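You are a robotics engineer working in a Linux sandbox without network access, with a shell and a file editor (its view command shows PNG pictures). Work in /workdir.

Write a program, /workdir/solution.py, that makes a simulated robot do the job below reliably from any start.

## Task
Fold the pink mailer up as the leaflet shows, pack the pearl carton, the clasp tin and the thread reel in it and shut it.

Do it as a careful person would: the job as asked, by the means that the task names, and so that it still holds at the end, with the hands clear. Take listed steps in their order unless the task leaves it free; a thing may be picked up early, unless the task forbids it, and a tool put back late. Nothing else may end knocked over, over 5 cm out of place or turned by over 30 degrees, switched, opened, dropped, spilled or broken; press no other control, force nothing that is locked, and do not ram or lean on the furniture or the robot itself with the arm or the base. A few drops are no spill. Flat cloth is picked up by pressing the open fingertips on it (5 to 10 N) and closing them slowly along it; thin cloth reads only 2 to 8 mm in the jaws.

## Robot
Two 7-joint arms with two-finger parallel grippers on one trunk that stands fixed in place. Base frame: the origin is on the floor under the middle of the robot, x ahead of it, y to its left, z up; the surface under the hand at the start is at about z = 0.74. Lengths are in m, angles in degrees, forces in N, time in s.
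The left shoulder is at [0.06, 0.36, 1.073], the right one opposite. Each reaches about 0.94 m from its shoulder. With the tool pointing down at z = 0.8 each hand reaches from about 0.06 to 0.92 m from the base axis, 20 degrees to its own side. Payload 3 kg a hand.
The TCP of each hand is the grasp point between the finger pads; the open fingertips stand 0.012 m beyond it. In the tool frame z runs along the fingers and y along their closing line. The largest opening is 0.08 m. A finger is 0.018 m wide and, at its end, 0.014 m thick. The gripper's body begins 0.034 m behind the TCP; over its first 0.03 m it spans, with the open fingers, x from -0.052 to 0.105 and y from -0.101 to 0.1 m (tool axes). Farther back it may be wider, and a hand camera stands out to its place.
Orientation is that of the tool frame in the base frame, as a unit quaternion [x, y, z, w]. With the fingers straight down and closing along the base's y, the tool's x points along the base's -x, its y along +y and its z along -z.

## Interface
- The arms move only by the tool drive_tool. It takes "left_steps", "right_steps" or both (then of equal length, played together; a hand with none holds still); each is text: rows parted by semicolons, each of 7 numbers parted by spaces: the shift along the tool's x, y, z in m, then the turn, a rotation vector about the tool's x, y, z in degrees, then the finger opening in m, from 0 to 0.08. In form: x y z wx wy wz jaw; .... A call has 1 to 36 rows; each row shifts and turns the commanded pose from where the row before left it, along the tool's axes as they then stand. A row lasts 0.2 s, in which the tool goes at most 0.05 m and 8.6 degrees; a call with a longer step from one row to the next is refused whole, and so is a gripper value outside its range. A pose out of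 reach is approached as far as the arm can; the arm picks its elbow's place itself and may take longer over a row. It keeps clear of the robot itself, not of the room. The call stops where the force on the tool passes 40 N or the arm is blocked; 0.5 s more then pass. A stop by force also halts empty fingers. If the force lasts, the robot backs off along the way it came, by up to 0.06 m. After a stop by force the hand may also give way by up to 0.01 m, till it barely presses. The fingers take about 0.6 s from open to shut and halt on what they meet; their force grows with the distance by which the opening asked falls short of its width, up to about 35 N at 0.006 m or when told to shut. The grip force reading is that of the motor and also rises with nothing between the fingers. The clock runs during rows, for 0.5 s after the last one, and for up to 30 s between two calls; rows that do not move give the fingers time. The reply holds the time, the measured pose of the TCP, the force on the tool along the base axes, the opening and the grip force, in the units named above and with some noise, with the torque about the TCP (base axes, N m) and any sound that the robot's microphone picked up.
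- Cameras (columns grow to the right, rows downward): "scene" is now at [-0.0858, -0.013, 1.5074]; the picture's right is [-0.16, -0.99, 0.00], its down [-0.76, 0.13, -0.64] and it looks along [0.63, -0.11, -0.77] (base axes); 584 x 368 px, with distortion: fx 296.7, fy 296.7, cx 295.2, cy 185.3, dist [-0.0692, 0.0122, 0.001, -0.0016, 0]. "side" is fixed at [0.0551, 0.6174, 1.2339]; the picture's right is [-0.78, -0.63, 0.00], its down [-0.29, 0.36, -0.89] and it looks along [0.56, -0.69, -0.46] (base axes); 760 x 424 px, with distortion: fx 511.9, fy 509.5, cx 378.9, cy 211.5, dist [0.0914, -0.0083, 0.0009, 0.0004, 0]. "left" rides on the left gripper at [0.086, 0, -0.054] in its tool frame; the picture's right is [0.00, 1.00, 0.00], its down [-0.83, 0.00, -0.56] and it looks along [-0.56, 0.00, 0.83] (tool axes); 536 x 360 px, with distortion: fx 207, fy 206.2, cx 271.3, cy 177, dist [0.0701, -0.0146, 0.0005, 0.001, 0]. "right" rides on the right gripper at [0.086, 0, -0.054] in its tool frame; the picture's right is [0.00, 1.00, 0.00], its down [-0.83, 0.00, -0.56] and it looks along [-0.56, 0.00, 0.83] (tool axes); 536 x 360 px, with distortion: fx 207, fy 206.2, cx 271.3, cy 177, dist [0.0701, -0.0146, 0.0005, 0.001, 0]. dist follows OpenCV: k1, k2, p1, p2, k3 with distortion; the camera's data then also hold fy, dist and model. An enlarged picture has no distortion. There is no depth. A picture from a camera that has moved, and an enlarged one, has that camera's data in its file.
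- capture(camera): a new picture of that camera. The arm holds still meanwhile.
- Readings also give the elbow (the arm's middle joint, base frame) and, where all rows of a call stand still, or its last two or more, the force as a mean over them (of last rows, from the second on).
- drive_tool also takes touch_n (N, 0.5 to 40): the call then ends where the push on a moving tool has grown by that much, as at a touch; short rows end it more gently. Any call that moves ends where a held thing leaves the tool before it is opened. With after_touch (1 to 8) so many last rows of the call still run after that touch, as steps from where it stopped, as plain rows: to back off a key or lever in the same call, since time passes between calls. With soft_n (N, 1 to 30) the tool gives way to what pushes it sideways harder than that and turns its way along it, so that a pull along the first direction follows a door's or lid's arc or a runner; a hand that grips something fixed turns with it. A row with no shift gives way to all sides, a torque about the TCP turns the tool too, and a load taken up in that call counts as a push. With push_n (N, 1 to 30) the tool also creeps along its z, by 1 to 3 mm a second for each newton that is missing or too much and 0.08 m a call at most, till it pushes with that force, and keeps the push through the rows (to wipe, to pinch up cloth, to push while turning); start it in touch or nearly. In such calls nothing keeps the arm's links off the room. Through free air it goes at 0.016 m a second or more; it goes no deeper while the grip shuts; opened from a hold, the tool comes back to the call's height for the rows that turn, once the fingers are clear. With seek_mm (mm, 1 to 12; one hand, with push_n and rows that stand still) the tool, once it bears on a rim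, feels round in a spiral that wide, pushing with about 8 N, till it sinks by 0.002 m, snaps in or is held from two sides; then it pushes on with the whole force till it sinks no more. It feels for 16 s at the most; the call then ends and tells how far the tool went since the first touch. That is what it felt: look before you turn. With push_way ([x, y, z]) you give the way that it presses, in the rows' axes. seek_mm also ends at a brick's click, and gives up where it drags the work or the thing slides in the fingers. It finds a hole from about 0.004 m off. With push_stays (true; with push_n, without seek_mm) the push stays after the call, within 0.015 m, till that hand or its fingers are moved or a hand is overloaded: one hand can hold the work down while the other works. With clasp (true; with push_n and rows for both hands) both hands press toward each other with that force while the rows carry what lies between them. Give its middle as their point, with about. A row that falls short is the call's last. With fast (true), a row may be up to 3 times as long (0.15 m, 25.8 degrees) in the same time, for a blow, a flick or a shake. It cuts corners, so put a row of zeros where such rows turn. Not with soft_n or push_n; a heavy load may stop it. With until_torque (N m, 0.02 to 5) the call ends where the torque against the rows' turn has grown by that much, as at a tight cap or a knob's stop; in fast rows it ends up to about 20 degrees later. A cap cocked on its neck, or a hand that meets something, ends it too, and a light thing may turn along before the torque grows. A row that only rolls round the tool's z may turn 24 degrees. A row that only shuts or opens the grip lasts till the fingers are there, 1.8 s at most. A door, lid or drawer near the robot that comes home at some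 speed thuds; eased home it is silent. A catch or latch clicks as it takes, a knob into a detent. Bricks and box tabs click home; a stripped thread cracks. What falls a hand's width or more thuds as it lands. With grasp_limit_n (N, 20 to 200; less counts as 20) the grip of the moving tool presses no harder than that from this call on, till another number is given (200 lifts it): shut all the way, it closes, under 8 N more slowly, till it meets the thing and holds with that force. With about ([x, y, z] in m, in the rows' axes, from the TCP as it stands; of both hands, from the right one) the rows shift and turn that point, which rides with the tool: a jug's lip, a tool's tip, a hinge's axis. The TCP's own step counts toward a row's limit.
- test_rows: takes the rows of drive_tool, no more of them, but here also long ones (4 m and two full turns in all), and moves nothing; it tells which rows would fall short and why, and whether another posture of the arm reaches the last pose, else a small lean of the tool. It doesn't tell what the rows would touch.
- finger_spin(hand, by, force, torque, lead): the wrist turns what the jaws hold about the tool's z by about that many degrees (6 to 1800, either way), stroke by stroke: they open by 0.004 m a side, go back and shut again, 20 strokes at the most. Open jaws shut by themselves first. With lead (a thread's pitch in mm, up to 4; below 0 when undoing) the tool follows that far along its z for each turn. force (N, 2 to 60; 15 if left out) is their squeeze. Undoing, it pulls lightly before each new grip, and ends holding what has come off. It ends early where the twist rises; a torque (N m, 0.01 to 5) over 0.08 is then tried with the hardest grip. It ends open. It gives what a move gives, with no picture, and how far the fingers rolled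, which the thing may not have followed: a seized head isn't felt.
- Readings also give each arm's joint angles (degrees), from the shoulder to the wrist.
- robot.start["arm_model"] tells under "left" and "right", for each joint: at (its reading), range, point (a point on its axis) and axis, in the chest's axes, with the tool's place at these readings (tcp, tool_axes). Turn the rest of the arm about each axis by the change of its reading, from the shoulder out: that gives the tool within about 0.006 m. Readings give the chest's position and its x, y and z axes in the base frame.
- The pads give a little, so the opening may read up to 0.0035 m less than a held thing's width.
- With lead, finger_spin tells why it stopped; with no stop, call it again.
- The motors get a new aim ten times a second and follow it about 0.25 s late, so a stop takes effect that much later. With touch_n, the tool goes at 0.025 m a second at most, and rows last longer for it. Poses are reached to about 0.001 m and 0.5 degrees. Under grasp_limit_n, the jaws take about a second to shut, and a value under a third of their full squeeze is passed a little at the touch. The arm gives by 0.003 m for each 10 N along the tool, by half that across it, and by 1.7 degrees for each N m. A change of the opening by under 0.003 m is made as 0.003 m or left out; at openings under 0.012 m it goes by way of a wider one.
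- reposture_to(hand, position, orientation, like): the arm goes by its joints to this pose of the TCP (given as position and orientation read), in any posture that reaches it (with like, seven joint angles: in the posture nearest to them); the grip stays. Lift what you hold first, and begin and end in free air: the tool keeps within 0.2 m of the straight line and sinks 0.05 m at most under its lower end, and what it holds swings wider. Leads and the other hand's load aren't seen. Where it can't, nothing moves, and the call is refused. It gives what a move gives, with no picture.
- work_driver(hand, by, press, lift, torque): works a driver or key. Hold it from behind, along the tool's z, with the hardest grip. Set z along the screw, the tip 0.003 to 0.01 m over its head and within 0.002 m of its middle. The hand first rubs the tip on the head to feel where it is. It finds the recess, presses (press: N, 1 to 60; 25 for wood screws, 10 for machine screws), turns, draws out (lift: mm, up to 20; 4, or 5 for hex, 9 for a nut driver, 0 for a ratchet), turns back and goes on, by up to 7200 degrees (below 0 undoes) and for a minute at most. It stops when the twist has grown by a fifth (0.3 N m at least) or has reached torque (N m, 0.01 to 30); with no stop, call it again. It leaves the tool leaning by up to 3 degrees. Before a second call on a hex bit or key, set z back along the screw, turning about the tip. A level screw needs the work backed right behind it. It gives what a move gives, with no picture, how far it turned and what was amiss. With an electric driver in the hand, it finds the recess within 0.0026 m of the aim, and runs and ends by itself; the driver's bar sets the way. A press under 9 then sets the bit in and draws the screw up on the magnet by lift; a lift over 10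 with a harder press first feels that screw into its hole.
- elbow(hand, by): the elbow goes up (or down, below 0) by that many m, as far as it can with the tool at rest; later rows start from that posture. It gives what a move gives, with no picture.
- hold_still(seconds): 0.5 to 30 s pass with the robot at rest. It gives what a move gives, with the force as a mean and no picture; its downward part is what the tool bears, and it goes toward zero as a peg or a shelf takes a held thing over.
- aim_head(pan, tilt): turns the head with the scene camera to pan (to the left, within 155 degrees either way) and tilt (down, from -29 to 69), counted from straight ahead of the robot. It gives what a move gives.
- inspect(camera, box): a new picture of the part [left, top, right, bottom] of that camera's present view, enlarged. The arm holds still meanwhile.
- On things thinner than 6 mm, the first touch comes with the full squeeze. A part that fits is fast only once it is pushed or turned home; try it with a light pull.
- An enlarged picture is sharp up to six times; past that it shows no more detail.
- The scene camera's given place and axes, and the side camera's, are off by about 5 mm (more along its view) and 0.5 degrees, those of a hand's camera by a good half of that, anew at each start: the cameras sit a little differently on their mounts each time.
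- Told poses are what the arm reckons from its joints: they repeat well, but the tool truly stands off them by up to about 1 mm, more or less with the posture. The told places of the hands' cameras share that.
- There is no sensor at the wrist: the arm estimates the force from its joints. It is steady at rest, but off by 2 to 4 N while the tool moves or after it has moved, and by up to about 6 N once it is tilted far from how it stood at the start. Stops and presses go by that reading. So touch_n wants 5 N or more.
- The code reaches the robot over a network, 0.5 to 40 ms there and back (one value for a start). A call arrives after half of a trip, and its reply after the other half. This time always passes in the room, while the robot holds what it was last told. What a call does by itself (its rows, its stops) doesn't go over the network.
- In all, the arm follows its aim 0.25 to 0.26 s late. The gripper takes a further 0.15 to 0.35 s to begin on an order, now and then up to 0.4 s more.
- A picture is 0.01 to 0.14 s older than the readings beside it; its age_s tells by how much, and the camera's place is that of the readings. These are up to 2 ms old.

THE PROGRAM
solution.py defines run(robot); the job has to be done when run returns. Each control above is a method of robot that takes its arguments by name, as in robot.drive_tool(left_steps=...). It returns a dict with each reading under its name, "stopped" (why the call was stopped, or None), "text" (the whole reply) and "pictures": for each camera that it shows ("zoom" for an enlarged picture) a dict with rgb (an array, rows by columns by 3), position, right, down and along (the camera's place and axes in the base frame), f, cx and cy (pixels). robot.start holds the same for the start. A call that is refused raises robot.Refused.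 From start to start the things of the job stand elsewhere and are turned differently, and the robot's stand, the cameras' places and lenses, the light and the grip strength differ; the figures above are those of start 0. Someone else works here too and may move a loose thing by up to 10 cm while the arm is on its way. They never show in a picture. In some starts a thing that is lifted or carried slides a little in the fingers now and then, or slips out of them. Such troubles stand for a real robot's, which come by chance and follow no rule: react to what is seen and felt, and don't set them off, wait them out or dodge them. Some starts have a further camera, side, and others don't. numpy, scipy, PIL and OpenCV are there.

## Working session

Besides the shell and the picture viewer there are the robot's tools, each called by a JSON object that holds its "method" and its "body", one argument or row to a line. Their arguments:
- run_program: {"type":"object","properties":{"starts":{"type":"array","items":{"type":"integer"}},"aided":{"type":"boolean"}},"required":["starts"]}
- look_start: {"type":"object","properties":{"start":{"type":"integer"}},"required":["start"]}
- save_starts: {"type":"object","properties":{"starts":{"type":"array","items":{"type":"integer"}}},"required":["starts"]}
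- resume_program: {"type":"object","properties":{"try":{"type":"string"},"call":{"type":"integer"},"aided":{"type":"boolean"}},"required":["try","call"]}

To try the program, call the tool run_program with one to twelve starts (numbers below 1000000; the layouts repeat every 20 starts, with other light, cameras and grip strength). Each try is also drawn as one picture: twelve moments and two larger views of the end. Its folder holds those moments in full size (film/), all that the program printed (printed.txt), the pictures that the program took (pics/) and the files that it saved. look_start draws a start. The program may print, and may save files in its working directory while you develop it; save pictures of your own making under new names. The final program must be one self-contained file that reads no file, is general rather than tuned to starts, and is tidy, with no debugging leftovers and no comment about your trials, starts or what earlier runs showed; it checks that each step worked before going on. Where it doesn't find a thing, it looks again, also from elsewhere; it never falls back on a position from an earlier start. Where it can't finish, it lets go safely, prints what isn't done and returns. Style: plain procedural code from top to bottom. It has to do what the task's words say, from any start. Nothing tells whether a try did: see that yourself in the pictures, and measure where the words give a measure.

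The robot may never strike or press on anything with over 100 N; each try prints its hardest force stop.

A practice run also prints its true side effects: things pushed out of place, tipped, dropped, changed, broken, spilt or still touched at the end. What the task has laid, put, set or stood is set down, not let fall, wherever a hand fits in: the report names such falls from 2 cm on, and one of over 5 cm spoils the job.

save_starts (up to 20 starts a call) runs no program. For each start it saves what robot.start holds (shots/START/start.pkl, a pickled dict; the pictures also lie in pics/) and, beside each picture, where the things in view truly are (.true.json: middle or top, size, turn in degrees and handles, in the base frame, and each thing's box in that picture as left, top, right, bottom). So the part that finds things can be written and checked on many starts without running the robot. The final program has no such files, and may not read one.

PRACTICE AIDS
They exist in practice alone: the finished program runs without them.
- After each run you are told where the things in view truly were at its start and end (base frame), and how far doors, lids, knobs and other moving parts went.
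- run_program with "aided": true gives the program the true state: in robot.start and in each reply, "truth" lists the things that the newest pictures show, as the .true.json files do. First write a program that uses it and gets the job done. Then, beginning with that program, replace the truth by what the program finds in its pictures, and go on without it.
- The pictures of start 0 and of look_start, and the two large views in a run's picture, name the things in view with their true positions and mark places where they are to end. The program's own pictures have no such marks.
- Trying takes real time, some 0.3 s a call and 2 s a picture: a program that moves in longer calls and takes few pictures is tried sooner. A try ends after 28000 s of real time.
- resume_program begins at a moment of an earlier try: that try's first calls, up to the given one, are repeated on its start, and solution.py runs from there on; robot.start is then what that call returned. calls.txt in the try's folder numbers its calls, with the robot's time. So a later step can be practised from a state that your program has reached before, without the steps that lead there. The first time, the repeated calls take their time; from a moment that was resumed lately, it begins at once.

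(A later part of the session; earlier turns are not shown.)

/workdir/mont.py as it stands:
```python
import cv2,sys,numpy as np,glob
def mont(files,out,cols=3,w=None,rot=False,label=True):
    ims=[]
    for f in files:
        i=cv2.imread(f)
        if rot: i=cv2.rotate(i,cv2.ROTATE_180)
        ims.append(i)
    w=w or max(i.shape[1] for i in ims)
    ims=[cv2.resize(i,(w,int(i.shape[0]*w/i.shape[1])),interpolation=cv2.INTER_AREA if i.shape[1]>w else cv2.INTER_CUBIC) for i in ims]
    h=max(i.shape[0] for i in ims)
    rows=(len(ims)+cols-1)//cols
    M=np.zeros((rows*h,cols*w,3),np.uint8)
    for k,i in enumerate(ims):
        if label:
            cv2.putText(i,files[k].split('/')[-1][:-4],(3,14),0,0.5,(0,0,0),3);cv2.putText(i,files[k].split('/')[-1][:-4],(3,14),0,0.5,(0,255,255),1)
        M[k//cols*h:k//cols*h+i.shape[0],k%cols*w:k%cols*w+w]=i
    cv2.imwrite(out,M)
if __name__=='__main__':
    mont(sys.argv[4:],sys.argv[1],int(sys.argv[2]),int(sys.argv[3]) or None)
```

```bash
cd /workdir && ls && cat mk.sh last.sh && cat src/motion.py src/card.py src/dev.py
```

```text
__pycache__
exp
geo.py
kin.py
last.sh
lib.py
mk.sh
mont.py
parts.py
pics
runs
shots
solution.py
src
start0
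tl.py
topview.py
tv.py
#!/bin/bash
cat /workdir/src/motion.py /workdir/src/card.py /workdir/src/dev.py "$@" > /workdir/solution.py; python3 -m py_compile /workdir/solution.py
#!/bin/bash
R=$(ls -dt /workdir/runs/* | head -1); echo $R
cat $R/log.txt 2>/dev/null
grep SAVED $R/log.txt | while read a n b t; do awk -v t=$t -v n=$n '($2-t)<0.051 && ($2-t)>-0.051 {c=$1} END{print "state",n,"= call",c}' $R/calls.txt; done
F=$(ls $R/pics/*zoom.png 2>/dev/null| tail -${3:-12}); [ -n "$F" ] && python3 /workdir/mont.py /workdir/pics/a.png ${1:-3} ${2:-560} $F
import numpy as np
import cv2
from types import SimpleNamespace
from scipy.optimize import least_squares
from scipy.spatial.transform import Rotation as Rot

TABLE = 0.74
CARD = 0.003
TIP = 0.012
HALF = 0.0087
HANDS = ('left', 'right')
SHOULDER = {'left': np.array([0.06, 0.36]), 'right': np.array([0.06, -0.36])}
SIDE = {'left': -1, 'right': 1}
MIDDLE_HEADING = {'left': -240, 'right': -90}
S = SimpleNamespace()


class Trouble(Exception):
    pass


def sd(a):
    return np.sin(np.radians(a))


def cd(a):
    return np.cos(np.radians(a))


def wrap(a):
    return (a + 180) % 360 - 180


def spin(yaw):
    return Rot.from_euler('z', yaw, degrees=True)


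def to_base(p):
    """Mailer frame (origin under the base's middle, x to the right wall, y to the lid) to base frame."""
    return np.array([S.box[0], S.box[1], TABLE]) + spin(S.box[2]).apply(p)


def to_box(p):
    return spin(-S.box[2]).apply(np.asarray(p) - [S.box[0], S.box[1], TABLE])


def turn_of(angles):
    """Tool turn from the heading of its camera side, its lean to that side and its lean to its +y side."""
    az, tx, ty = angles
    return Rot.from_euler('ZYX', [az, tx, 180 + ty], degrees=True)


def angles_of(turn, near):
    az, tx, ty = turn.as_euler('ZYX', degrees=True)
    return np.array([near + wrap(az - near), tx, wrap(ty - 180)])


def pose(point, az, tx=0, ty=0, jaw=0.0, on=(0, 0)):
    """Pose that brings the fingertips' point `on` (tool x, y) to a point of the base frame."""
    return SimpleNamespace(p=np.array(point, float), a=np.array([az, tx, ty], float), jaw=jaw,
                           on=np.array([on[0], on[1], on[2] if len(on) > 2 else TIP]))


def at(point, az, tx=0, ty=0, jaw=0.0, on=(0, 0)):
    """The same, with point and heading in the mailer's frame."""
    return pose(to_base(point), az + S.box[2], tx, ty, jaw, on)


def tcp_of(q):
    turn = turn_of(q.a)
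    return q.p - turn.apply(q.on), turn


def measured(hand):
    return np.array(S.now[hand + '_position']), Rot.from_quat(S.now[hand + '_orientation'])


def felt(hand):
    """Where the point of the last pose truly stands, in the base frame."""
    p, turn = measured(hand)
    return p + turn.apply(S.aim[hand].on)


def gap(hand):
    return S.now[hand + '_finger_gap']


def resync(hand):
    p, turn = measured(hand)
    old = S.aim[hand]
    S.aim[hand] = pose(p + turn.apply(old.on), *angles_of(turn, old.a[0]), old.jaw, old.on)


def shifted(hand, by=(0, 0, 0), jaw=None):
    """The hand's present pose, shifted in the mailer's frame."""
    q = S.aim[hand]
    return pose(q.p + spin(S.box[2]).apply(by), *q.a, q.jaw if jaw is None else jaw, q.on)


def turned(q, about, by):
    """A pose turned about a point of the mailer's frame, by a rotation vector (degrees) in that frame."""
    turn, centre = Rot.from_rotvec(spin(S.box[2]).apply(by), degrees=True), to_base(about)
    return pose(centre + turn.apply(q.p - centre), *angles_of(turn * turn_of(q.a), q.a[0]), q.jaw, q.on)


def seen_from(q, on):
    return pose(q.p + turn_of(q.a).apply(on - q.on), *q.a, q.jaw, on)


def unwound(hand, q):
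    """The same pose, with its heading counted so that this arm's wrist can turn to it."""
    middle = MIDDLE_HEADING[hand]
    return pose(q.p, middle + wrap(q.a[0] - middle), *q.a[1:], q.jaw, q.on)


def between(a, b, f):
    return pose(a.p + (b.p - a.p) * f, *(a.a + (b.a - a.a) * f), a.jaw + (b.jaw - a.jaw) * f, b.on)


def rows_of(a, poses):
    rows = []
    p, turn = tcp_of(a)
    for q in poses:
        p2, turn2 = tcp_of(q)
        step = [*turn.inv().apply(p2 - p), *(turn.inv() * turn2).as_rotvec(degrees=True), np.clip(q.jaw, 0, 0.08)]
        rows.append(' '.join('%.6f' % v for v in step))
        p, turn = p2, turn2
    return ';'.join(rows)


def go(ways, v=0.03, w=7, rest=0, **options):
    """Drive one or both hands through their lists of poses; v (m) and w (degrees) are the most per row."""
    ways = {h: way if isinstance(way, list) else [way] for h, way in ways.items()}
    last = {h: S.aim[h] for h in ways}
    plan = {h: [] for h in ways}
    for i in range(max(map(len, ways.values()))):
        goal = {h: unwound(h, way[min(i, len(way) - 1)]) for h, way in ways.items()}
        last = {h: seen_from(last[h], goal[h].on) for h in ways}
        n = max(max(np.linalg.norm(goal[h].p - last[h].p) / v, np.abs(goal[h].a - last[h].a).sum() / w) for h in ways)
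        n = int(n + 0.999) or 1
        for h in ways:
            plan[h] += [between(last[h], goal[h], k / n) for k in range(1, n + 1)]
        last = goal
    for h in ways:
        plan[h] += [last[h]] * rest
    for k in range(0, len(plan[h]), 36):
        steps = {h + '_steps': rows_of(S.aim[h], plan[h][k:k + 36]) for h in ways}
        S.now = S.robot.drive_tool(**steps, **options)
        for h in ways:
            S.aim[h] = plan[h][k:k + 36][-1]
        short = [line for line in S.now['text'].split('\n') if 'out of reach' in line]
        short += ['the %s hand fell short' % h for h in ways if np.linalg.norm(felt(h) - S.aim[h].p) > 0.011]
        if S.now['stopped'] or short:
            for h in ways:
                resync(h)
            raise Trouble(S.now['stopped'] or short[0])


def trim(*hands):
    """In free air, draw the reckoned pose toward the measured one, so that small errors don't add up."""
    for hand in hands:
        S.aim[hand].p += 0.5 * (felt(hand) - S.aim[hand].p)


def travel(ways, **options):
    go(ways, **options)
    trim(*ways)


def arm_at(hand, joints):
    """Where the joints' axes and the tool stand at these joint angles."""
    model = S.model[hand]
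    turn, shift, points = np.eye(3), np.array(S.now['chest position']), []
    for point, axis, angle in zip(model['point'], model['axis'], np.radians(np.subtract(joints, model['at']))):
        points.append(turn @ point + shift)
        turn = turn @ Rot.from_rotvec(np.multiply(axis, angle)).as_matrix()
        shift = points[-1] - turn @ point
    return np.array(points), turn @ model['tcp'] + shift, Rot.from_matrix(turn @ np.transpose(model['tool_axes']))


def posture(hand, q, wide):
    """Joint angles for a pose, with the forearm hardly twisted and the elbow swung outward by about `wide` degrees."""
    p, turn = tcp_of(q)
    low, high = np.transpose(S.model[hand]['range'])

    def misfit(joints):
        points, tcp, axes = arm_at(hand, joints)
        span, elbow = points[4] - points[0], points[3] - points[0]
        out = np.cross(span, [0, 0, 1]) / np.linalg.norm(span[:2])
        swivel = np.degrees(np.arctan2(SIDE[hand] * elbow @ out, elbow @ np.cross(out, span) / np.linalg.norm(span)))
        return [*(tcp - p) * 500, *(axes * turn.inv()).as_rotvec() * 100, (swivel - wide) / 15, joints[4] / 45, joints[2] / 200]

    bearing = np.degrees(np.arctan2(*(p[:2] - SHOULDER[hand])[::-1]))
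    guess = [SIDE[hand] * bearing - wide, 25, wide, 130, 0, 40, SIDE[hand] * (bearing - q.a[0] - 180)]
    return least_squares(misfit, np.clip(guess, low + 10, high - 10), bounds=(low + 8, high - 8)).x


def swing(hand, q, wide=20):
    """Go through free air by the joints, and arrive with the elbow clear of the other arm and the wrist unwound."""
    q = unwound(hand, q)
    p, turn = tcp_of(q)
    like = posture(hand, q, wide).tolist()
    try:
        S.now = S.robot.reposture_to(hand=hand, position=p.tolist(), orientation=turn.as_quat().tolist(), like=like)
    except S.robot.Refused as why:
        raise Trouble(str(why))
    S.aim[hand] = pose(q.p, *q.a, S.aim[hand].jaw, q.on)
    if S.now['stopped'] or np.linalg.norm(felt(hand) - q.p) > 0.006:
        resync(hand)
        raise Trouble(S.now['stopped'] or 'the %s arm did not get there' % hand)


def begin(robot):
    S.robot, S.now, S.model = robot, robot.start, robot.start['arm_model']
    S.box = np.array([0.5, 0.2, -90.0])
    S.aim = {h: pose((0, 0, 0), -180, jaw=gap(h)) for h in HANDS}
    for h in HANDS:
        resync(h)

def mirrored(half):
    return half + [(-x, y) for x, y in reversed(half)]


def blank_panels():
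    """The blank: for each panel its parent, a point and the axis of its crease, and its outline when flat."""
    panels = {'base': (None, None, None, mirrored([(0.088, -0.054), (0.088, 0.054)])),
              'front': ('base', (0, -0.054), (-1, 0), mirrored([(0.0848, -0.054), (0.0848, -0.117), (0.011, -0.117), (0.006, -0.107)])),
              'back': ('base', (0, 0.054), (1, 0), mirrored([(0.0848, 0.054), (0.0848, 0.117)])),
              'lid': ('back', (0, 0.117), (1, 0), mirrored([(0.077, 0.117), (0.077, 0.2216)])),
              'tuck': ('lid', (0, 0.2216), (1, 0), mirrored([(0.072, 0.2216), (0.072, 0.26), (0.066, 0.273), (0.054, 0.278)]))}
    for side, s in SIDE.items():
        def add(name, parent, outline):
            panels[side + ' ' + name] = (parent, (s * outline[0][0], 0), (0, -s), [(s * x, y) for x, y in outline])
        add('outer', 'base', [(0.088, -0.054), (0.1512, -0.054), (0.1512, 0.054), (0.088, 0.054)])
        add('top', side + ' outer', [(0.1512, -0.051), (0.1582, -0.051), (0.1582, 0.051), (0.1512, 0.051)])
        add('inner', side + ' top', [(0.1582, -0.05), (0.2175, -0.05), (0.2175, 0.05), (0.1582, 0.05)])
        add('wing', 'lid', [(0.077, 0.12), (0.1305, 0.163), (0.1305, 0.195), (0.077, 0.218)])
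        for wall, k in (('front', -1), ('back', 1)):
            add(wall + ' ear', wall, [(0.0848, 0.058 * k), (0.1345, 0.058 * k), (0.1345, 0.099 * k), (0.11, 0.115 * k), (0.0848, 0.115 * k)])
    return panels


PANELS = blank_panels()


def folded(name, points, angles):
    """Where points of a panel (flat x, y and maybe the way out of its outer face) stand when the creases are at these angles."""
    points = np.atleast_2d(np.array(points, float))
    points = np.c_[points[:, :2], -points[:, 2] if points.shape[1] > 2 else np.zeros(len(points))]
    while name != 'base':
        parent, crease, axis, _ = PANELS[name]
        turn = Rot.from_rotvec(np.multiply([*axis, 0], angles.get(name, 0)), degrees=True)
        points, name = turn.apply(points - [*crease, 0]) + [*crease, 0], parent
    return points + [0, 0, CARD / 2]

import pickle, traceback
np.set_printoptions(precision=1, suppress=True, linewidth=200)
def log(*a):
    with open('log.txt','a') as f: print(*a,file=f)
def truth():
    t=S.now.get('truth',[])
    return {x['name']:x for x in (t['things'] if isinstance(t,dict) else t)}
SEEN={}
def part(n): return truth().get('pink mailer '+n)
def ang(n):
    t=part(n); return t['now'] if t else float('nan')
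def true_box():
    m=truth()['pink mailer']; yaw=m['yaw']
    return np.array([m['centre'][0],m['centre'][1],yaw],float)
def angs():
    T=truth(); o=[]
    for n,t in T.items():
        if 'moves' in t and abs(t['now'])>1.5 and not (abs(t['now']-90)<1.2 and ('ear' in n or 'outer' in n)) and not ('wing' in n and -8<t['now']<0): o.append(''.join(w[0] for w in n.split()[2:]).upper()+'=%.0f'%t['now'])
    m=T.get('pink mailer')
    if m: o.append('M(%.0f %.0f %.0f y%.0f t%s)'%(*to_box(m['centre'])*1000,wrap(m['yaw']-S.box[2]),m['tilt']))
    return ' '.join(sorted(o))
def status(tag='',hands='lr'):
    s='%-8s'%tag
    for h in HANDS:
        if h[0] in hands:
            s+=' %s[%.1f %.1f %.1f] F[%.0f %.0f %.0f]'%(h[0],*to_box(felt(h))*1000,*spin(-S.box[2]).apply(S.now[h+'_contact_force']))
            if gap(h)>0.0005: s+=' g%.1f'%(gap(h)*1000)
    ex=[l for l in S.now['text'].split('\n') if l and not l.startswith(('clock','left_','right_','chest','head pan','left joints allow','right joints allow','stopped in','stops so far'))]
    log(s,angs(),' / '.join(ex)[:200])
def proj(cam,P):
    d=np.atleast_2d(P)-cam['position']; z=d@cam['along']; x=d@cam['right']/z; y=d@cam['down']/z
    if 'dist' in cam:
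        k1,k2,p1,p2,k3=cam['dist']; r2=x*x+y*y; f=1+r2*(k1+r2*(k2+r2*k3))
        x,y=x*f+2*p1*x*y+p2*(r2+2*x*x),y*f+p1*(r2+2*y*y)+2*p2*x*y
    return np.c_[cam['f']*x+cam['cx'],cam.get('fy',cam['f'])*y+cam['cy']]
CAM={}
def shot(cam,p=None,r=0.2):
    if p is None or cam not in CAM or cam in HANDS:
        r_=S.robot.capture(camera=cam); CAM[cam]=r_['pictures'][cam]; S.now=dict(S.now,truth=r_.get('truth',[]))
        if p is None: return CAM[cam]
    c=CAM[cam]; P=to_base(p); u=proj(c,P)[0]; s=c['f']*r/((P-c['position'])@c['along']); h,w=c['rgb'].shape[:2]
    box=[int(max(0,u[0]-s)),int(max(0,u[1]-s*h/w)),int(min(w,u[0]+s)),int(min(h,u[1]+s*h/w))]
    r_=S.robot.inspect(camera=cam,box=box); return r_['pictures']['zoom']
def save(name):
    pickle.dump((S.aim,S.box,{k:{a:b for a,b in v.items()} for k,v in CAM.items()},{k:v for k,v in S.__dict__.items() if k not in('robot','now','aim','box','model')}),open('state_%s.pkl'%name,'wb')); log('SAVED',name,'clock',S.now['clock'])
def load(path):
    S.aim,S.box,c,o=pickle.load(open('/workdir/runs/'+path,'rb')); CAM.update(c); S.__dict__.update(o)
def run(robot):
    if 'arm_model' not in robot.start: robot.start['arm_model']=pickle.load(open('/workdir/shots/0/start.pkl','rb'))['arm_model']
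    begin(robot)
    for k in ('scene','side'):
        if k in robot.start.get('pictures',{}): CAM[k]=robot.start['pictures'][k]
    try: job()
    except Trouble as e:
        log('TROUBLE',str(e)[:220],[f.name+':%d'%f.lineno for f in traceback.extract_tb(e.__traceback__)][1:-1]); status('abort'); joints(); shot('side',(0,0,0.05),0.3); shot('scene',(0,0,0.05),0.3)
    except Exception:
        log(traceback.format_exc()[-600:])
import re
def probe(ways):
    ways={h:[unwound(h,q) for q in (w if isinstance(w,list) else [w])] for h,w in ways.items()}
    n=max(map(len,ways.values())); ways={h:w+[w[-1]]*(n-len(w)) for h,w in ways.items()}
    try: t=S.robot.test_rows(**{h+'_steps':rows_of(S.aim[h],w) for h,w in ways.items()})['text']
    except S.robot.Refused as e: return 'REFUSED '+str(e)[:100]
    t=' / '.join(l for l in t.split('\n') if l and not l.startswith(('clock','left_','right_','chest','head pan','left joints allow','right joints allow')))
    for a,b in (('the arm would meet','meets'),(' degrees','d'),('short by ',''),(' hand',''),('would fall short','short'),('approached as far as the arm can','')): t=t.replace(a,b)
    return t[:260]
_go=go
def go(ways,*a,**k):
    try: _go(ways,*a,**k)
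    except Trouble as e:
        if 'fell short' in str(e) or 'out of reach' in str(e):
            log('PROBE',probe({h:(w[-1] if isinstance(w,list) else w) for h,w in ways.items()}),*[np.round(S.now[h+'_joint angles']) for h in ways])
        raise
_swing=swing
def swing(h,q,*a,**k):
    _swing(h,q,*a,**k); log('swing',h,np.round(S.now[h+'_joint angles']),'err',(felt(h)-q.p)*1000)
def joints(): log('J',*[np.round(S.now[h+'_joint angles']).astype(int).tolist() for h in HANDS])
```

```bash
cd /workdir && cat src/place.py src/fold.py src/ears.py src/side.py exp/g0.py exp/g3.py
```

```text
PIVOT = np.array([0, 0.045, 0])
DRAG_SPOTS = np.array([(x, y, 0) for x, y in (
    (0, 0), (0, -0.08), (0, 0.08), (0, 0.14), (0, 0.2), (-0.06, 0), (0.06, 0), (-0.12, 0), (0.12, 0), (-0.18, 0), (0.18, 0),
    (-0.07, -0.085), (0.07, -0.085), (-0.07, 0.085), (0.07, 0.085), (-0.06, 0.18), (0.06, 0.18))])


def spots_at(pivot, yaw):
    return np.array([*pivot, TABLE]) + spin(yaw).apply(DRAG_SPOTS - PIVOT)


def drag_stroke(pivot, yaw):
    """Slide the flat blank under two fingertip corners, till its pivot point and heading are as given."""
    start = to_base(PIVOT)[:2]
    steps = np.linspace(0, 1, 6)
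    path = np.array([spots_at(start + f * (pivot - start), S.box[2] + f * (yaw - S.box[2])) for f in steps])
    risk = {}
    for h in HANDS:
        reach = np.linalg.norm(path[:, :, :2] - SHOULDER[h], axis=2)
        risk[h] = np.max([0.36 - reach, reach - 0.76, S.edge + 0.04 - path[:, :, 0], 0 * reach], axis=(0, 1))
    apart = (path[:, :, None, 1] - path[:, None, :, 1]).min(axis=0)
    score = np.minimum(apart, 0.24) - 10 * (risk['left'][:, None] + risk['right'][None, :])
    spot = dict(zip(HANDS, np.unravel_index(score.argmax(), score.shape)))
    side = {'left': 1, 'right': -1}
    corner = lambda h, k, z: pose(path[k, spot[h]] + [0, 0, z], 90 * side[h], 14, 14 * side[h], 0, (HALF, 0.012 * side[h]))
    travel({h: corner(h, 0, 0.06) for h in HANDS}, v=0.045, w=8)
    go({h: corner(h, 0, 0.007) for h in HANDS}, v=0.012)
    go({h: corner(h, 0, 0) for h in HANDS}, v=0.003)
    go({h: [corner(h, k, 0) for k in range(1, len(steps))] for h in HANDS}, v=0.018)
    status('drag')
    unpress(*HANDS, by=0.06)


def place_blank(pivot, yaw):
    for stroke in range(10):
        find_blank()
        shift, turn = pivot - to_base(PIVOT)[:2], wrap(yaw - S.box[2])
        if np.linalg.norm(shift) < 0.015 and abs(turn) < 4:
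            return
        if np.linalg.norm(shift) > 0.04:
            turn = 0
        turn /= np.ceil(abs(turn) / 50 + 1e-6)
        drag_stroke(pivot, S.box[2] + turn)
    raise Trouble('the blank could not be slid into place')

WALL = 0.063


def press(hand, x, y, az, tx=0, ty=0, jaw=0.0, on=(0, 0), over=0.004):
    """Come down on the flat card and press it to the table."""
    travel({hand: at((x, y, 0.03), az, tx, ty, jaw, on)})
    go({hand: at((x, y, 0.007), az, tx, ty, jaw, on)}, v=0.008)
    go({hand: at((x, y, CARD - over), az, tx, ty, jaw, on)}, v=0.003)


def unpress(*hands, by=0.03):
    go({h: [shifted(h, (0, 0, 0.008)), shifted(h, (0, 0, by))] for h in hands}, v=0.012)


def feel_table(hand):
    """Touch the table under the hand and tell at what height it is felt."""
    low = shifted(hand)
    low.p[2] = TABLE - 0.002
    go({hand: low}, v=0.002, rest=1)
    return felt(hand)[2] - TABLE


def outer_face(r, angle):
    """How far out from its crease and how high a point of a raised panel's outer face stands."""
    return r * cd(angle) + CARD / 2 * sd(angle), r * sd(angle) + CARD / 2 * (1 - cd(angle))


def raise_front_wall():
    """The wall hangs over the table's edge: a slanted finger takes it from below and bends it well past upright."""
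    finger = lambda out, z, lean, up=0: at((0.04, -0.054 - out, z), -90, lean, -15, on=(-HALF, -0.012, TIP - up))
    lean = lambda a: np.interp(a, (30, 90), (18, 23))
    arc = lambda a: finger(*outer_face(0.05, a), lean(a)) if a > 75 else finger(*outer_face(WALL - 0.002, a), lean(a), 0.013)
    holder = dict(az=90, tx=26, jaw=0.04, on=(HALF, 0))
    swing('left', at((0.02, 0.02, 0.12), **holder), 35)
    swing('right', finger(WALL + 0.02, 0.1, 18))
    press('left', 0.02, -0.01, **holder)
    go({'right': [finger(WALL + 0.02, 0, 18, 0.013), finger(WALL + 0.004, 0, 18, 0.013)]}, v=0.015)
    go({'right': [arc(a) for a in range(0, 111, 10)]}, v=0.006, rest=10)
    status('a110'); joints()
    go({'right': [arc(a) for a in range(100, 69, -10)] + [finger(0.045, 0.045, 18), finger(0.05, 0.1, 18)]}, v=0.012)
    unpress('left', by=0.1)


def park(*hands):
    for h in hands:
        swing(h, pose((0.5, {'left': 0.6, 'right': -0.25}[h], 0.95), MIDDLE_HEADING[h]))


def on_front(grip, angle=90, jaw=0.0, by=(0, 0, 0), r=None):
    """The fingers astride the front wall, which stands at this angle."""
    s = SIDE[grip.hand]
    q = turned(at((grip.x * s, -0.054, CARD / 2 + (r or grip.r)), 90 - 90 * s, grip.lean, 0, jaw), (0, -0.054, CARD / 2), (90 - angle, 0, 0))
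    q.p += spin(S.box[2]).apply(by)
    return q


def take_front(hand, angle, r, lean=0):
    """Pinch the front wall, which leans out at this angle, and set it upright."""
    grip = SimpleNamespace(hand=hand, x=0.04, r=r, lean=lean)
    slant = max(angle, 72)
    low = r * sd(angle) / sd(slant)
    ahead = (0, low * cd(slant) - r * cd(angle), 0)
    swing(hand, on_front(grip, slant, 0.06, ahead, 0.12))
    go({hand: on_front(grip, slant, 0.06, ahead, 0.09)}, v=0.01)
    go({hand: on_front(grip, slant, 0.06, ahead, low)}, v=0.015)
    go({hand: [on_front(grip, slant, 0.02, ahead, low), on_front(grip, slant, 0.012)]}, v=0.003)
    go({hand: on_front(grip, slant)}, rest=4)
    go({hand: on_front(grip)}, w=4, rest=2)
    status('up', hand[0])
    grip.r += 1.3 * (felt(hand)[2] - S.aim[hand].p[2]) - 0.002
    return grip


def leave_front(grip, angle=80):
    go({grip.hand: on_front(grip, angle)}, w=4)
    go({grip.hand: on_front(grip, angle, 0.05)}, rest=3)
    go({grip.hand: on_front(grip, angle, 0.05, r=0.09)})


def set_front_crease():
    """Card springs back, so the wall is held well past upright for a while."""
    for angle, r, most, rest in ((52, 0.028, 116, 10), (66, 0.046, 129, 70)):
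        grip = take_front('right', angle, r)
        go({'right': on_front(grip, most)}, w=3, rest=rest)
        status('most', 'r')
        leave_front(grip)
        status('rest', 'r')


def slide_by_front(grip, box):
    """Take the mailer along by its front wall."""
    start = S.box.copy()
    way = []
    for f in np.linspace(0, 1, 6)[1:]:
        S.box = start + f * (np.array(box) - start)
        way.append(on_front(grip, 88, by=(0, 0, 0.002)))
    go({grip.hand: way + [on_front(grip, 88)]}, v=0.015)


def start_back_crease(grip):
    """With the back wall held flat, the base is tilted up; laid down again, it leaves the lid standing off the table."""
    def tilted(b, jaw=0):
        return on_front(grip, 88 + 0.15 * b, jaw, (0, 0.108 * (1 - cd(b)), 0.108 * sd(b)))
    swing('left', at((-0.05, 0.1, 0.12), 90, 24, on=(HALF, 0)), 35)
    press('left', -0.05, 0.085, 90, 24, 0, 0.04, (HALF, 0))
    go({'right': [tilted(b) for b in range(0, 49, 8)]}, v=0.006, rest=15)
    status('tilt'); joints()
    go({'right': [tilted(b) for b in (40, 32, 24, 18)]}, v=0.008)
    go({'right': tilted(18, 0.04)}, rest=3)
    go({'right': shifted('right', (0, 0, 0.08))})
    unpress('left', by=0.14)
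    status('free')
    swing('right', at((0.17, 0.0, 0.14), 0, 28, on=(HALF, 0)))
    go({'right': at((0.151, -0.003, 0.05), 0, 28, on=(HALF, 0))})
    go({'right': at((0.151, -0.003, 0.0), 0, 28, on=(HALF, 0))}, v=0.004)
    status('down')


def raise_lid():
    """A slanted finger takes the lid by its far edge and bends the back wall well past upright."""
    def finger(r, angle, up=0):
        out, z = outer_face(r, angle)
        return at((0.02, 0.054 + out, z), 90, np.interp(angle, (20, 70), (22, 32)), on=(-HALF, 0, TIP - up))
    swing('left', finger(0.28, 35, 0.02))
    go({'left': [finger(0.245, 7, 0.02), finger(0.222, 8, 0.02)]}, v=0.015)
    go({'left': [finger(0.222, a, 0.02) for a in range(12, 62, 7)] + [finger(0.2, a) for a in (70, 80, 90, 100)]}, v=0.012)
    status('a100')
    for r, a in ((0.17, 106), (0.13, 110), (0.09, 114), (0.09, 125), (0.09, 133), (0.09, 139)):
        go({'left': finger(r, a)}, v=0.01)
        status('a%d' % a, 'l')
    shot('side', (0, 0.0, 0.05), 0.25)
    go({'left': finger(0.09, 139)}, rest=70)
    go({'left': [finger(0.09, a) for a in (125, 112)] + [finger(0.2, 108)] + [finger(0.2, a) for a in (98, 88, 78, 68)] + [finger(0.28, 66)]}, v=0.012)
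    status('back')
    unpress('right', by=0.1)
    status('free')
    shot('side', (0, 0.0, 0.08), 0.3)

def other(hand):
    return HANDS[hand == 'left']


def sided(hand, point, az, tx=0, ty=0, jaw=0.0, on=(0, 0)):
    """A pose that is given for the right hand at the right side; mirrored for the left hand."""
    s = SIDE[hand]
    return at((s * point[0], point[1], point[2]), 90 + s * (az - 90), tx, s * ty, jaw, (on[0], s * on[1], *on[2:]))


def moved(q, hand, out, y, z):
    """A pose shifted out to the hand's own side, toward the lid and up."""
    return pose(q.p + spin(S.box[2]).apply((SIDE[hand] * out, y, z)), *q.a, q.jaw, q.on)


def touching(hand, panel, spot, angles, az, tx=0, ty=0, jaw=0.0, clear=0.0):
    """The fingertips' foremost corner on a spot of a panel's outer face (given for the right side)."""
    point, beyond = folded(panel, [(*spot, CARD / 2 + clear), (*spot, 1)], angles)
    out = turn_of((az, tx, ty)).inv().apply(beyond - point)
    return sided(hand, point, az, tx, ty, jaw, (-np.sign(out[0]) * HALF, -np.sign(out[1]) * (0.012 + jaw / 2)))


def fold_ear(hand, wall, upright):
    """A slanted finger pushes the ear round, well past its place, and waits for the crease to set."""
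    k = {'front': -1, 'back': 1}[wall]
    ear = 'right %s ear' % wall
    slants = {'front': ((-20, -22, -28, -35, -42), (28, 28, 29, 30, 30), (0, 0, -2, -5, -22)),
              'back': ((0, -20, -50, -58, -65), (33, 36, 33, 30, 31), (15, 0, -10, -13, -25))}[wall]

    def finger(angle, clear=0.0):
        slant = [np.interp(angle, (0, 30, 60, 90, 130), row) for row in slants]
        spot = np.interp(angle, (30, 90), (0.127, 0.121)), k * 0.094
        q = touching(hand, ear, spot, {wall: upright, ear: angle}, *slant, clear=clear)
        if wall == 'back':
            q.jaw, q.on[1] = 0.044, -0.022 * SIDE[hand]
        return q

    most = 136 if upright > 85 else 140
    start, end = finger(0, 0.01 if upright > 85 else 0.022), finger(80)
    swing(hand, moved(start, hand, 0.08, 0, 0.08))
    go({hand: [moved(start, hand, 0.06, 0, 0.05), moved(start, hand, 0.03, 0, 0.01), start, finger(0, 0.005)]}, v=0.015)
    go({hand: [finger(a) for a in range(0, 91, 15)]}, v=0.008)
    go({hand: [finger(a) for a in np.linspace(100, most, 5)]}, v=0.006, rest=40)
    status('most', '')
    go({hand: [finger(120), finger(105), finger(92), end]}, v=0.008)
    go({hand: [moved(end, hand, 0.01, -0.01, 0.035), moved(end, hand, 0.08, -0.05, 0.07)]}, v=0.015)
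    status('rest', '')

def brace(hand):
    """Hold both walls upright: as the jaws shut on the front wall, the hand's underside draws the folded back ear down."""
    grip = SimpleNamespace(hand=hand, x=0.074, r=0.019, lean=10)
    over = lambda y, z, jaw: on_front(grip, 94.5, jaw, (0, y, z))
    swing(hand, over(-0.01, 0.09, 0.08))
    go({hand: [over(-0.01, 0.085, 0.08), over(0.008, 0.016, 0.08), over(0.033, 0.014, 0.08)]}, v=0.012)
    go({hand: over(0.033, 0.003, 0.069)}, v=0.003)
    status('down', hand[0])
    for ys in np.linspace(0.0315, 0.0045, 18).reshape(3,-1):
        go({hand: [over(y, y / 11, 0.003 + 2 * y) for y in ys]}); status('drag',hand[0])
    go({hand: over(0, 0, 0)}, v=0.0015, rest=4)
    status('brace', hand[0])
    return grip


def at_side_edge(hand, angle, clear=0.0):
    """The flank of a slanted finger against the far edge of the side wall, which stands straight out at this angle."""
    edge = folded('right inner', (0.221 + clear, -0.029), {'right outer': angle})[0]
    return sided(hand, edge, 0, np.interp(angle, (30, 80), (22, 12)), on=(-HALF, 0, TIP - 0.018))


def raise_side_wall(hand, tip):
    """The holding hand tips the mailer, so that a finger gets under the side wall and stands it up."""
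    holder, held = other(hand), S.aim[other(hand)]

    def finger(angle, share, clear=0.0):
        q = at_side_edge(hand, angle, clear)
        q.p = tip(q, share).p
        return q
    swing(hand, moved(at_side_edge(hand, 0, 0.03), hand, 0, 0, 0.13))
    go({holder: [tip(held, share) for share in (0.33, 0.67, 1)]}, v=0.008)
    go({hand: [finger(0, 1, 0.03), finger(0, 1, 0.003)]}, v=0.015)
    status('under')
    steps = ((0, 1), (6, 1), (12, 1), (18, 0.75), (24, 0.4), (30, 0))
    go({hand: [finger(*step) for step in steps], holder: [tip(held, share) for _, share in steps]}, v=0.008)
    go({hand: [at_side_edge(hand, a) for a in range(40, 91, 10)]}, v=0.012, rest=5)
    status('a90')


def astride(hand, z, jaw):
    """The outer finger's pad along the outer wall."""
    return sided(hand, (0.09, 0, z), -90, 0, 0, jaw, (0, -jaw / 2))


def roll_over(hand):
    """One finger of the open hand lays the inner wall over the ears."""
    def finger(roll, jaw=0.08):
        top = min(0.85 * roll, 90)
        spot = folded('right inner', (0.2, 0, CARD / 2), {'right outer': 90, 'right top': top, 'right inner': roll - top})[0]
        return sided(hand, spot, -90, 0, 0, jaw, (0, jaw / 2 + 0.012))
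    go({hand: [touching(hand, 'right inner', (0.2, 0), {'right outer': 90}, az) for az in (0, -45, -90)]}, v=0.01)
    go({hand: [finger(0, jaw) for jaw in np.linspace(0, 0.08, 11)]}, rest=2)
    go({hand: [finger(roll) for roll in range(15, 91, 15)]}, v=0.005)
    status('p90')
    go({hand: shifted(hand, (0, 0, -0.012))}, v=0.003)
    status('p110')
def find_blank():
    if 'pink mailer' not in truth(): shot('scene')
    S.box=true_box()
def job():
    load('060_start0/state_ear1.pkl'); h='right'
    S.grip=g=brace('left')
    fold_ear('right','front',93); fold_ear('right','back',91); save('ears')
    raise_side_wall(h,lambda q,s: turned(q,(0,0.054,0),(-26*s,0,0)))
    roll_over(h); save('over'); shot('scene',(0.05,0,0.05),0.15)
    go({'left':on_front(g,94.5,0.04)},rest=3); go({'left':[shifted('left',(0,-0.01,0.06)),shifted('left',(-0.15,-0.03,0.08))]},v=0.015); status('left','r'); save('alone')
    q=seen_from(S.aim[h],np.array([0,0.04*SIDE[h],TIP]))
    go({h:[pose(q.p,*q.a,j,(0,j/2*SIDE[h])) for j in np.linspace(0.076,0.04,10)]},rest=3); status('j40','r')
    for z in (0.05,0.04,0.033):
        go({h:astride(h,z,0.04)},v=0.004); status('z%d'%(z*1000),'r')
    for js in ((0.037,0.034,0.031),(0.028,0.025,0.022),(0.019,0.016,0.013),(0.006,)):
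        go({h:[astride(h,0.033,j) for j in js]},rest=4); status('j%d'%(js[-1]*1000),'r')
    shot('side',(0.05,0,0.05),0.15); save('sq')
```

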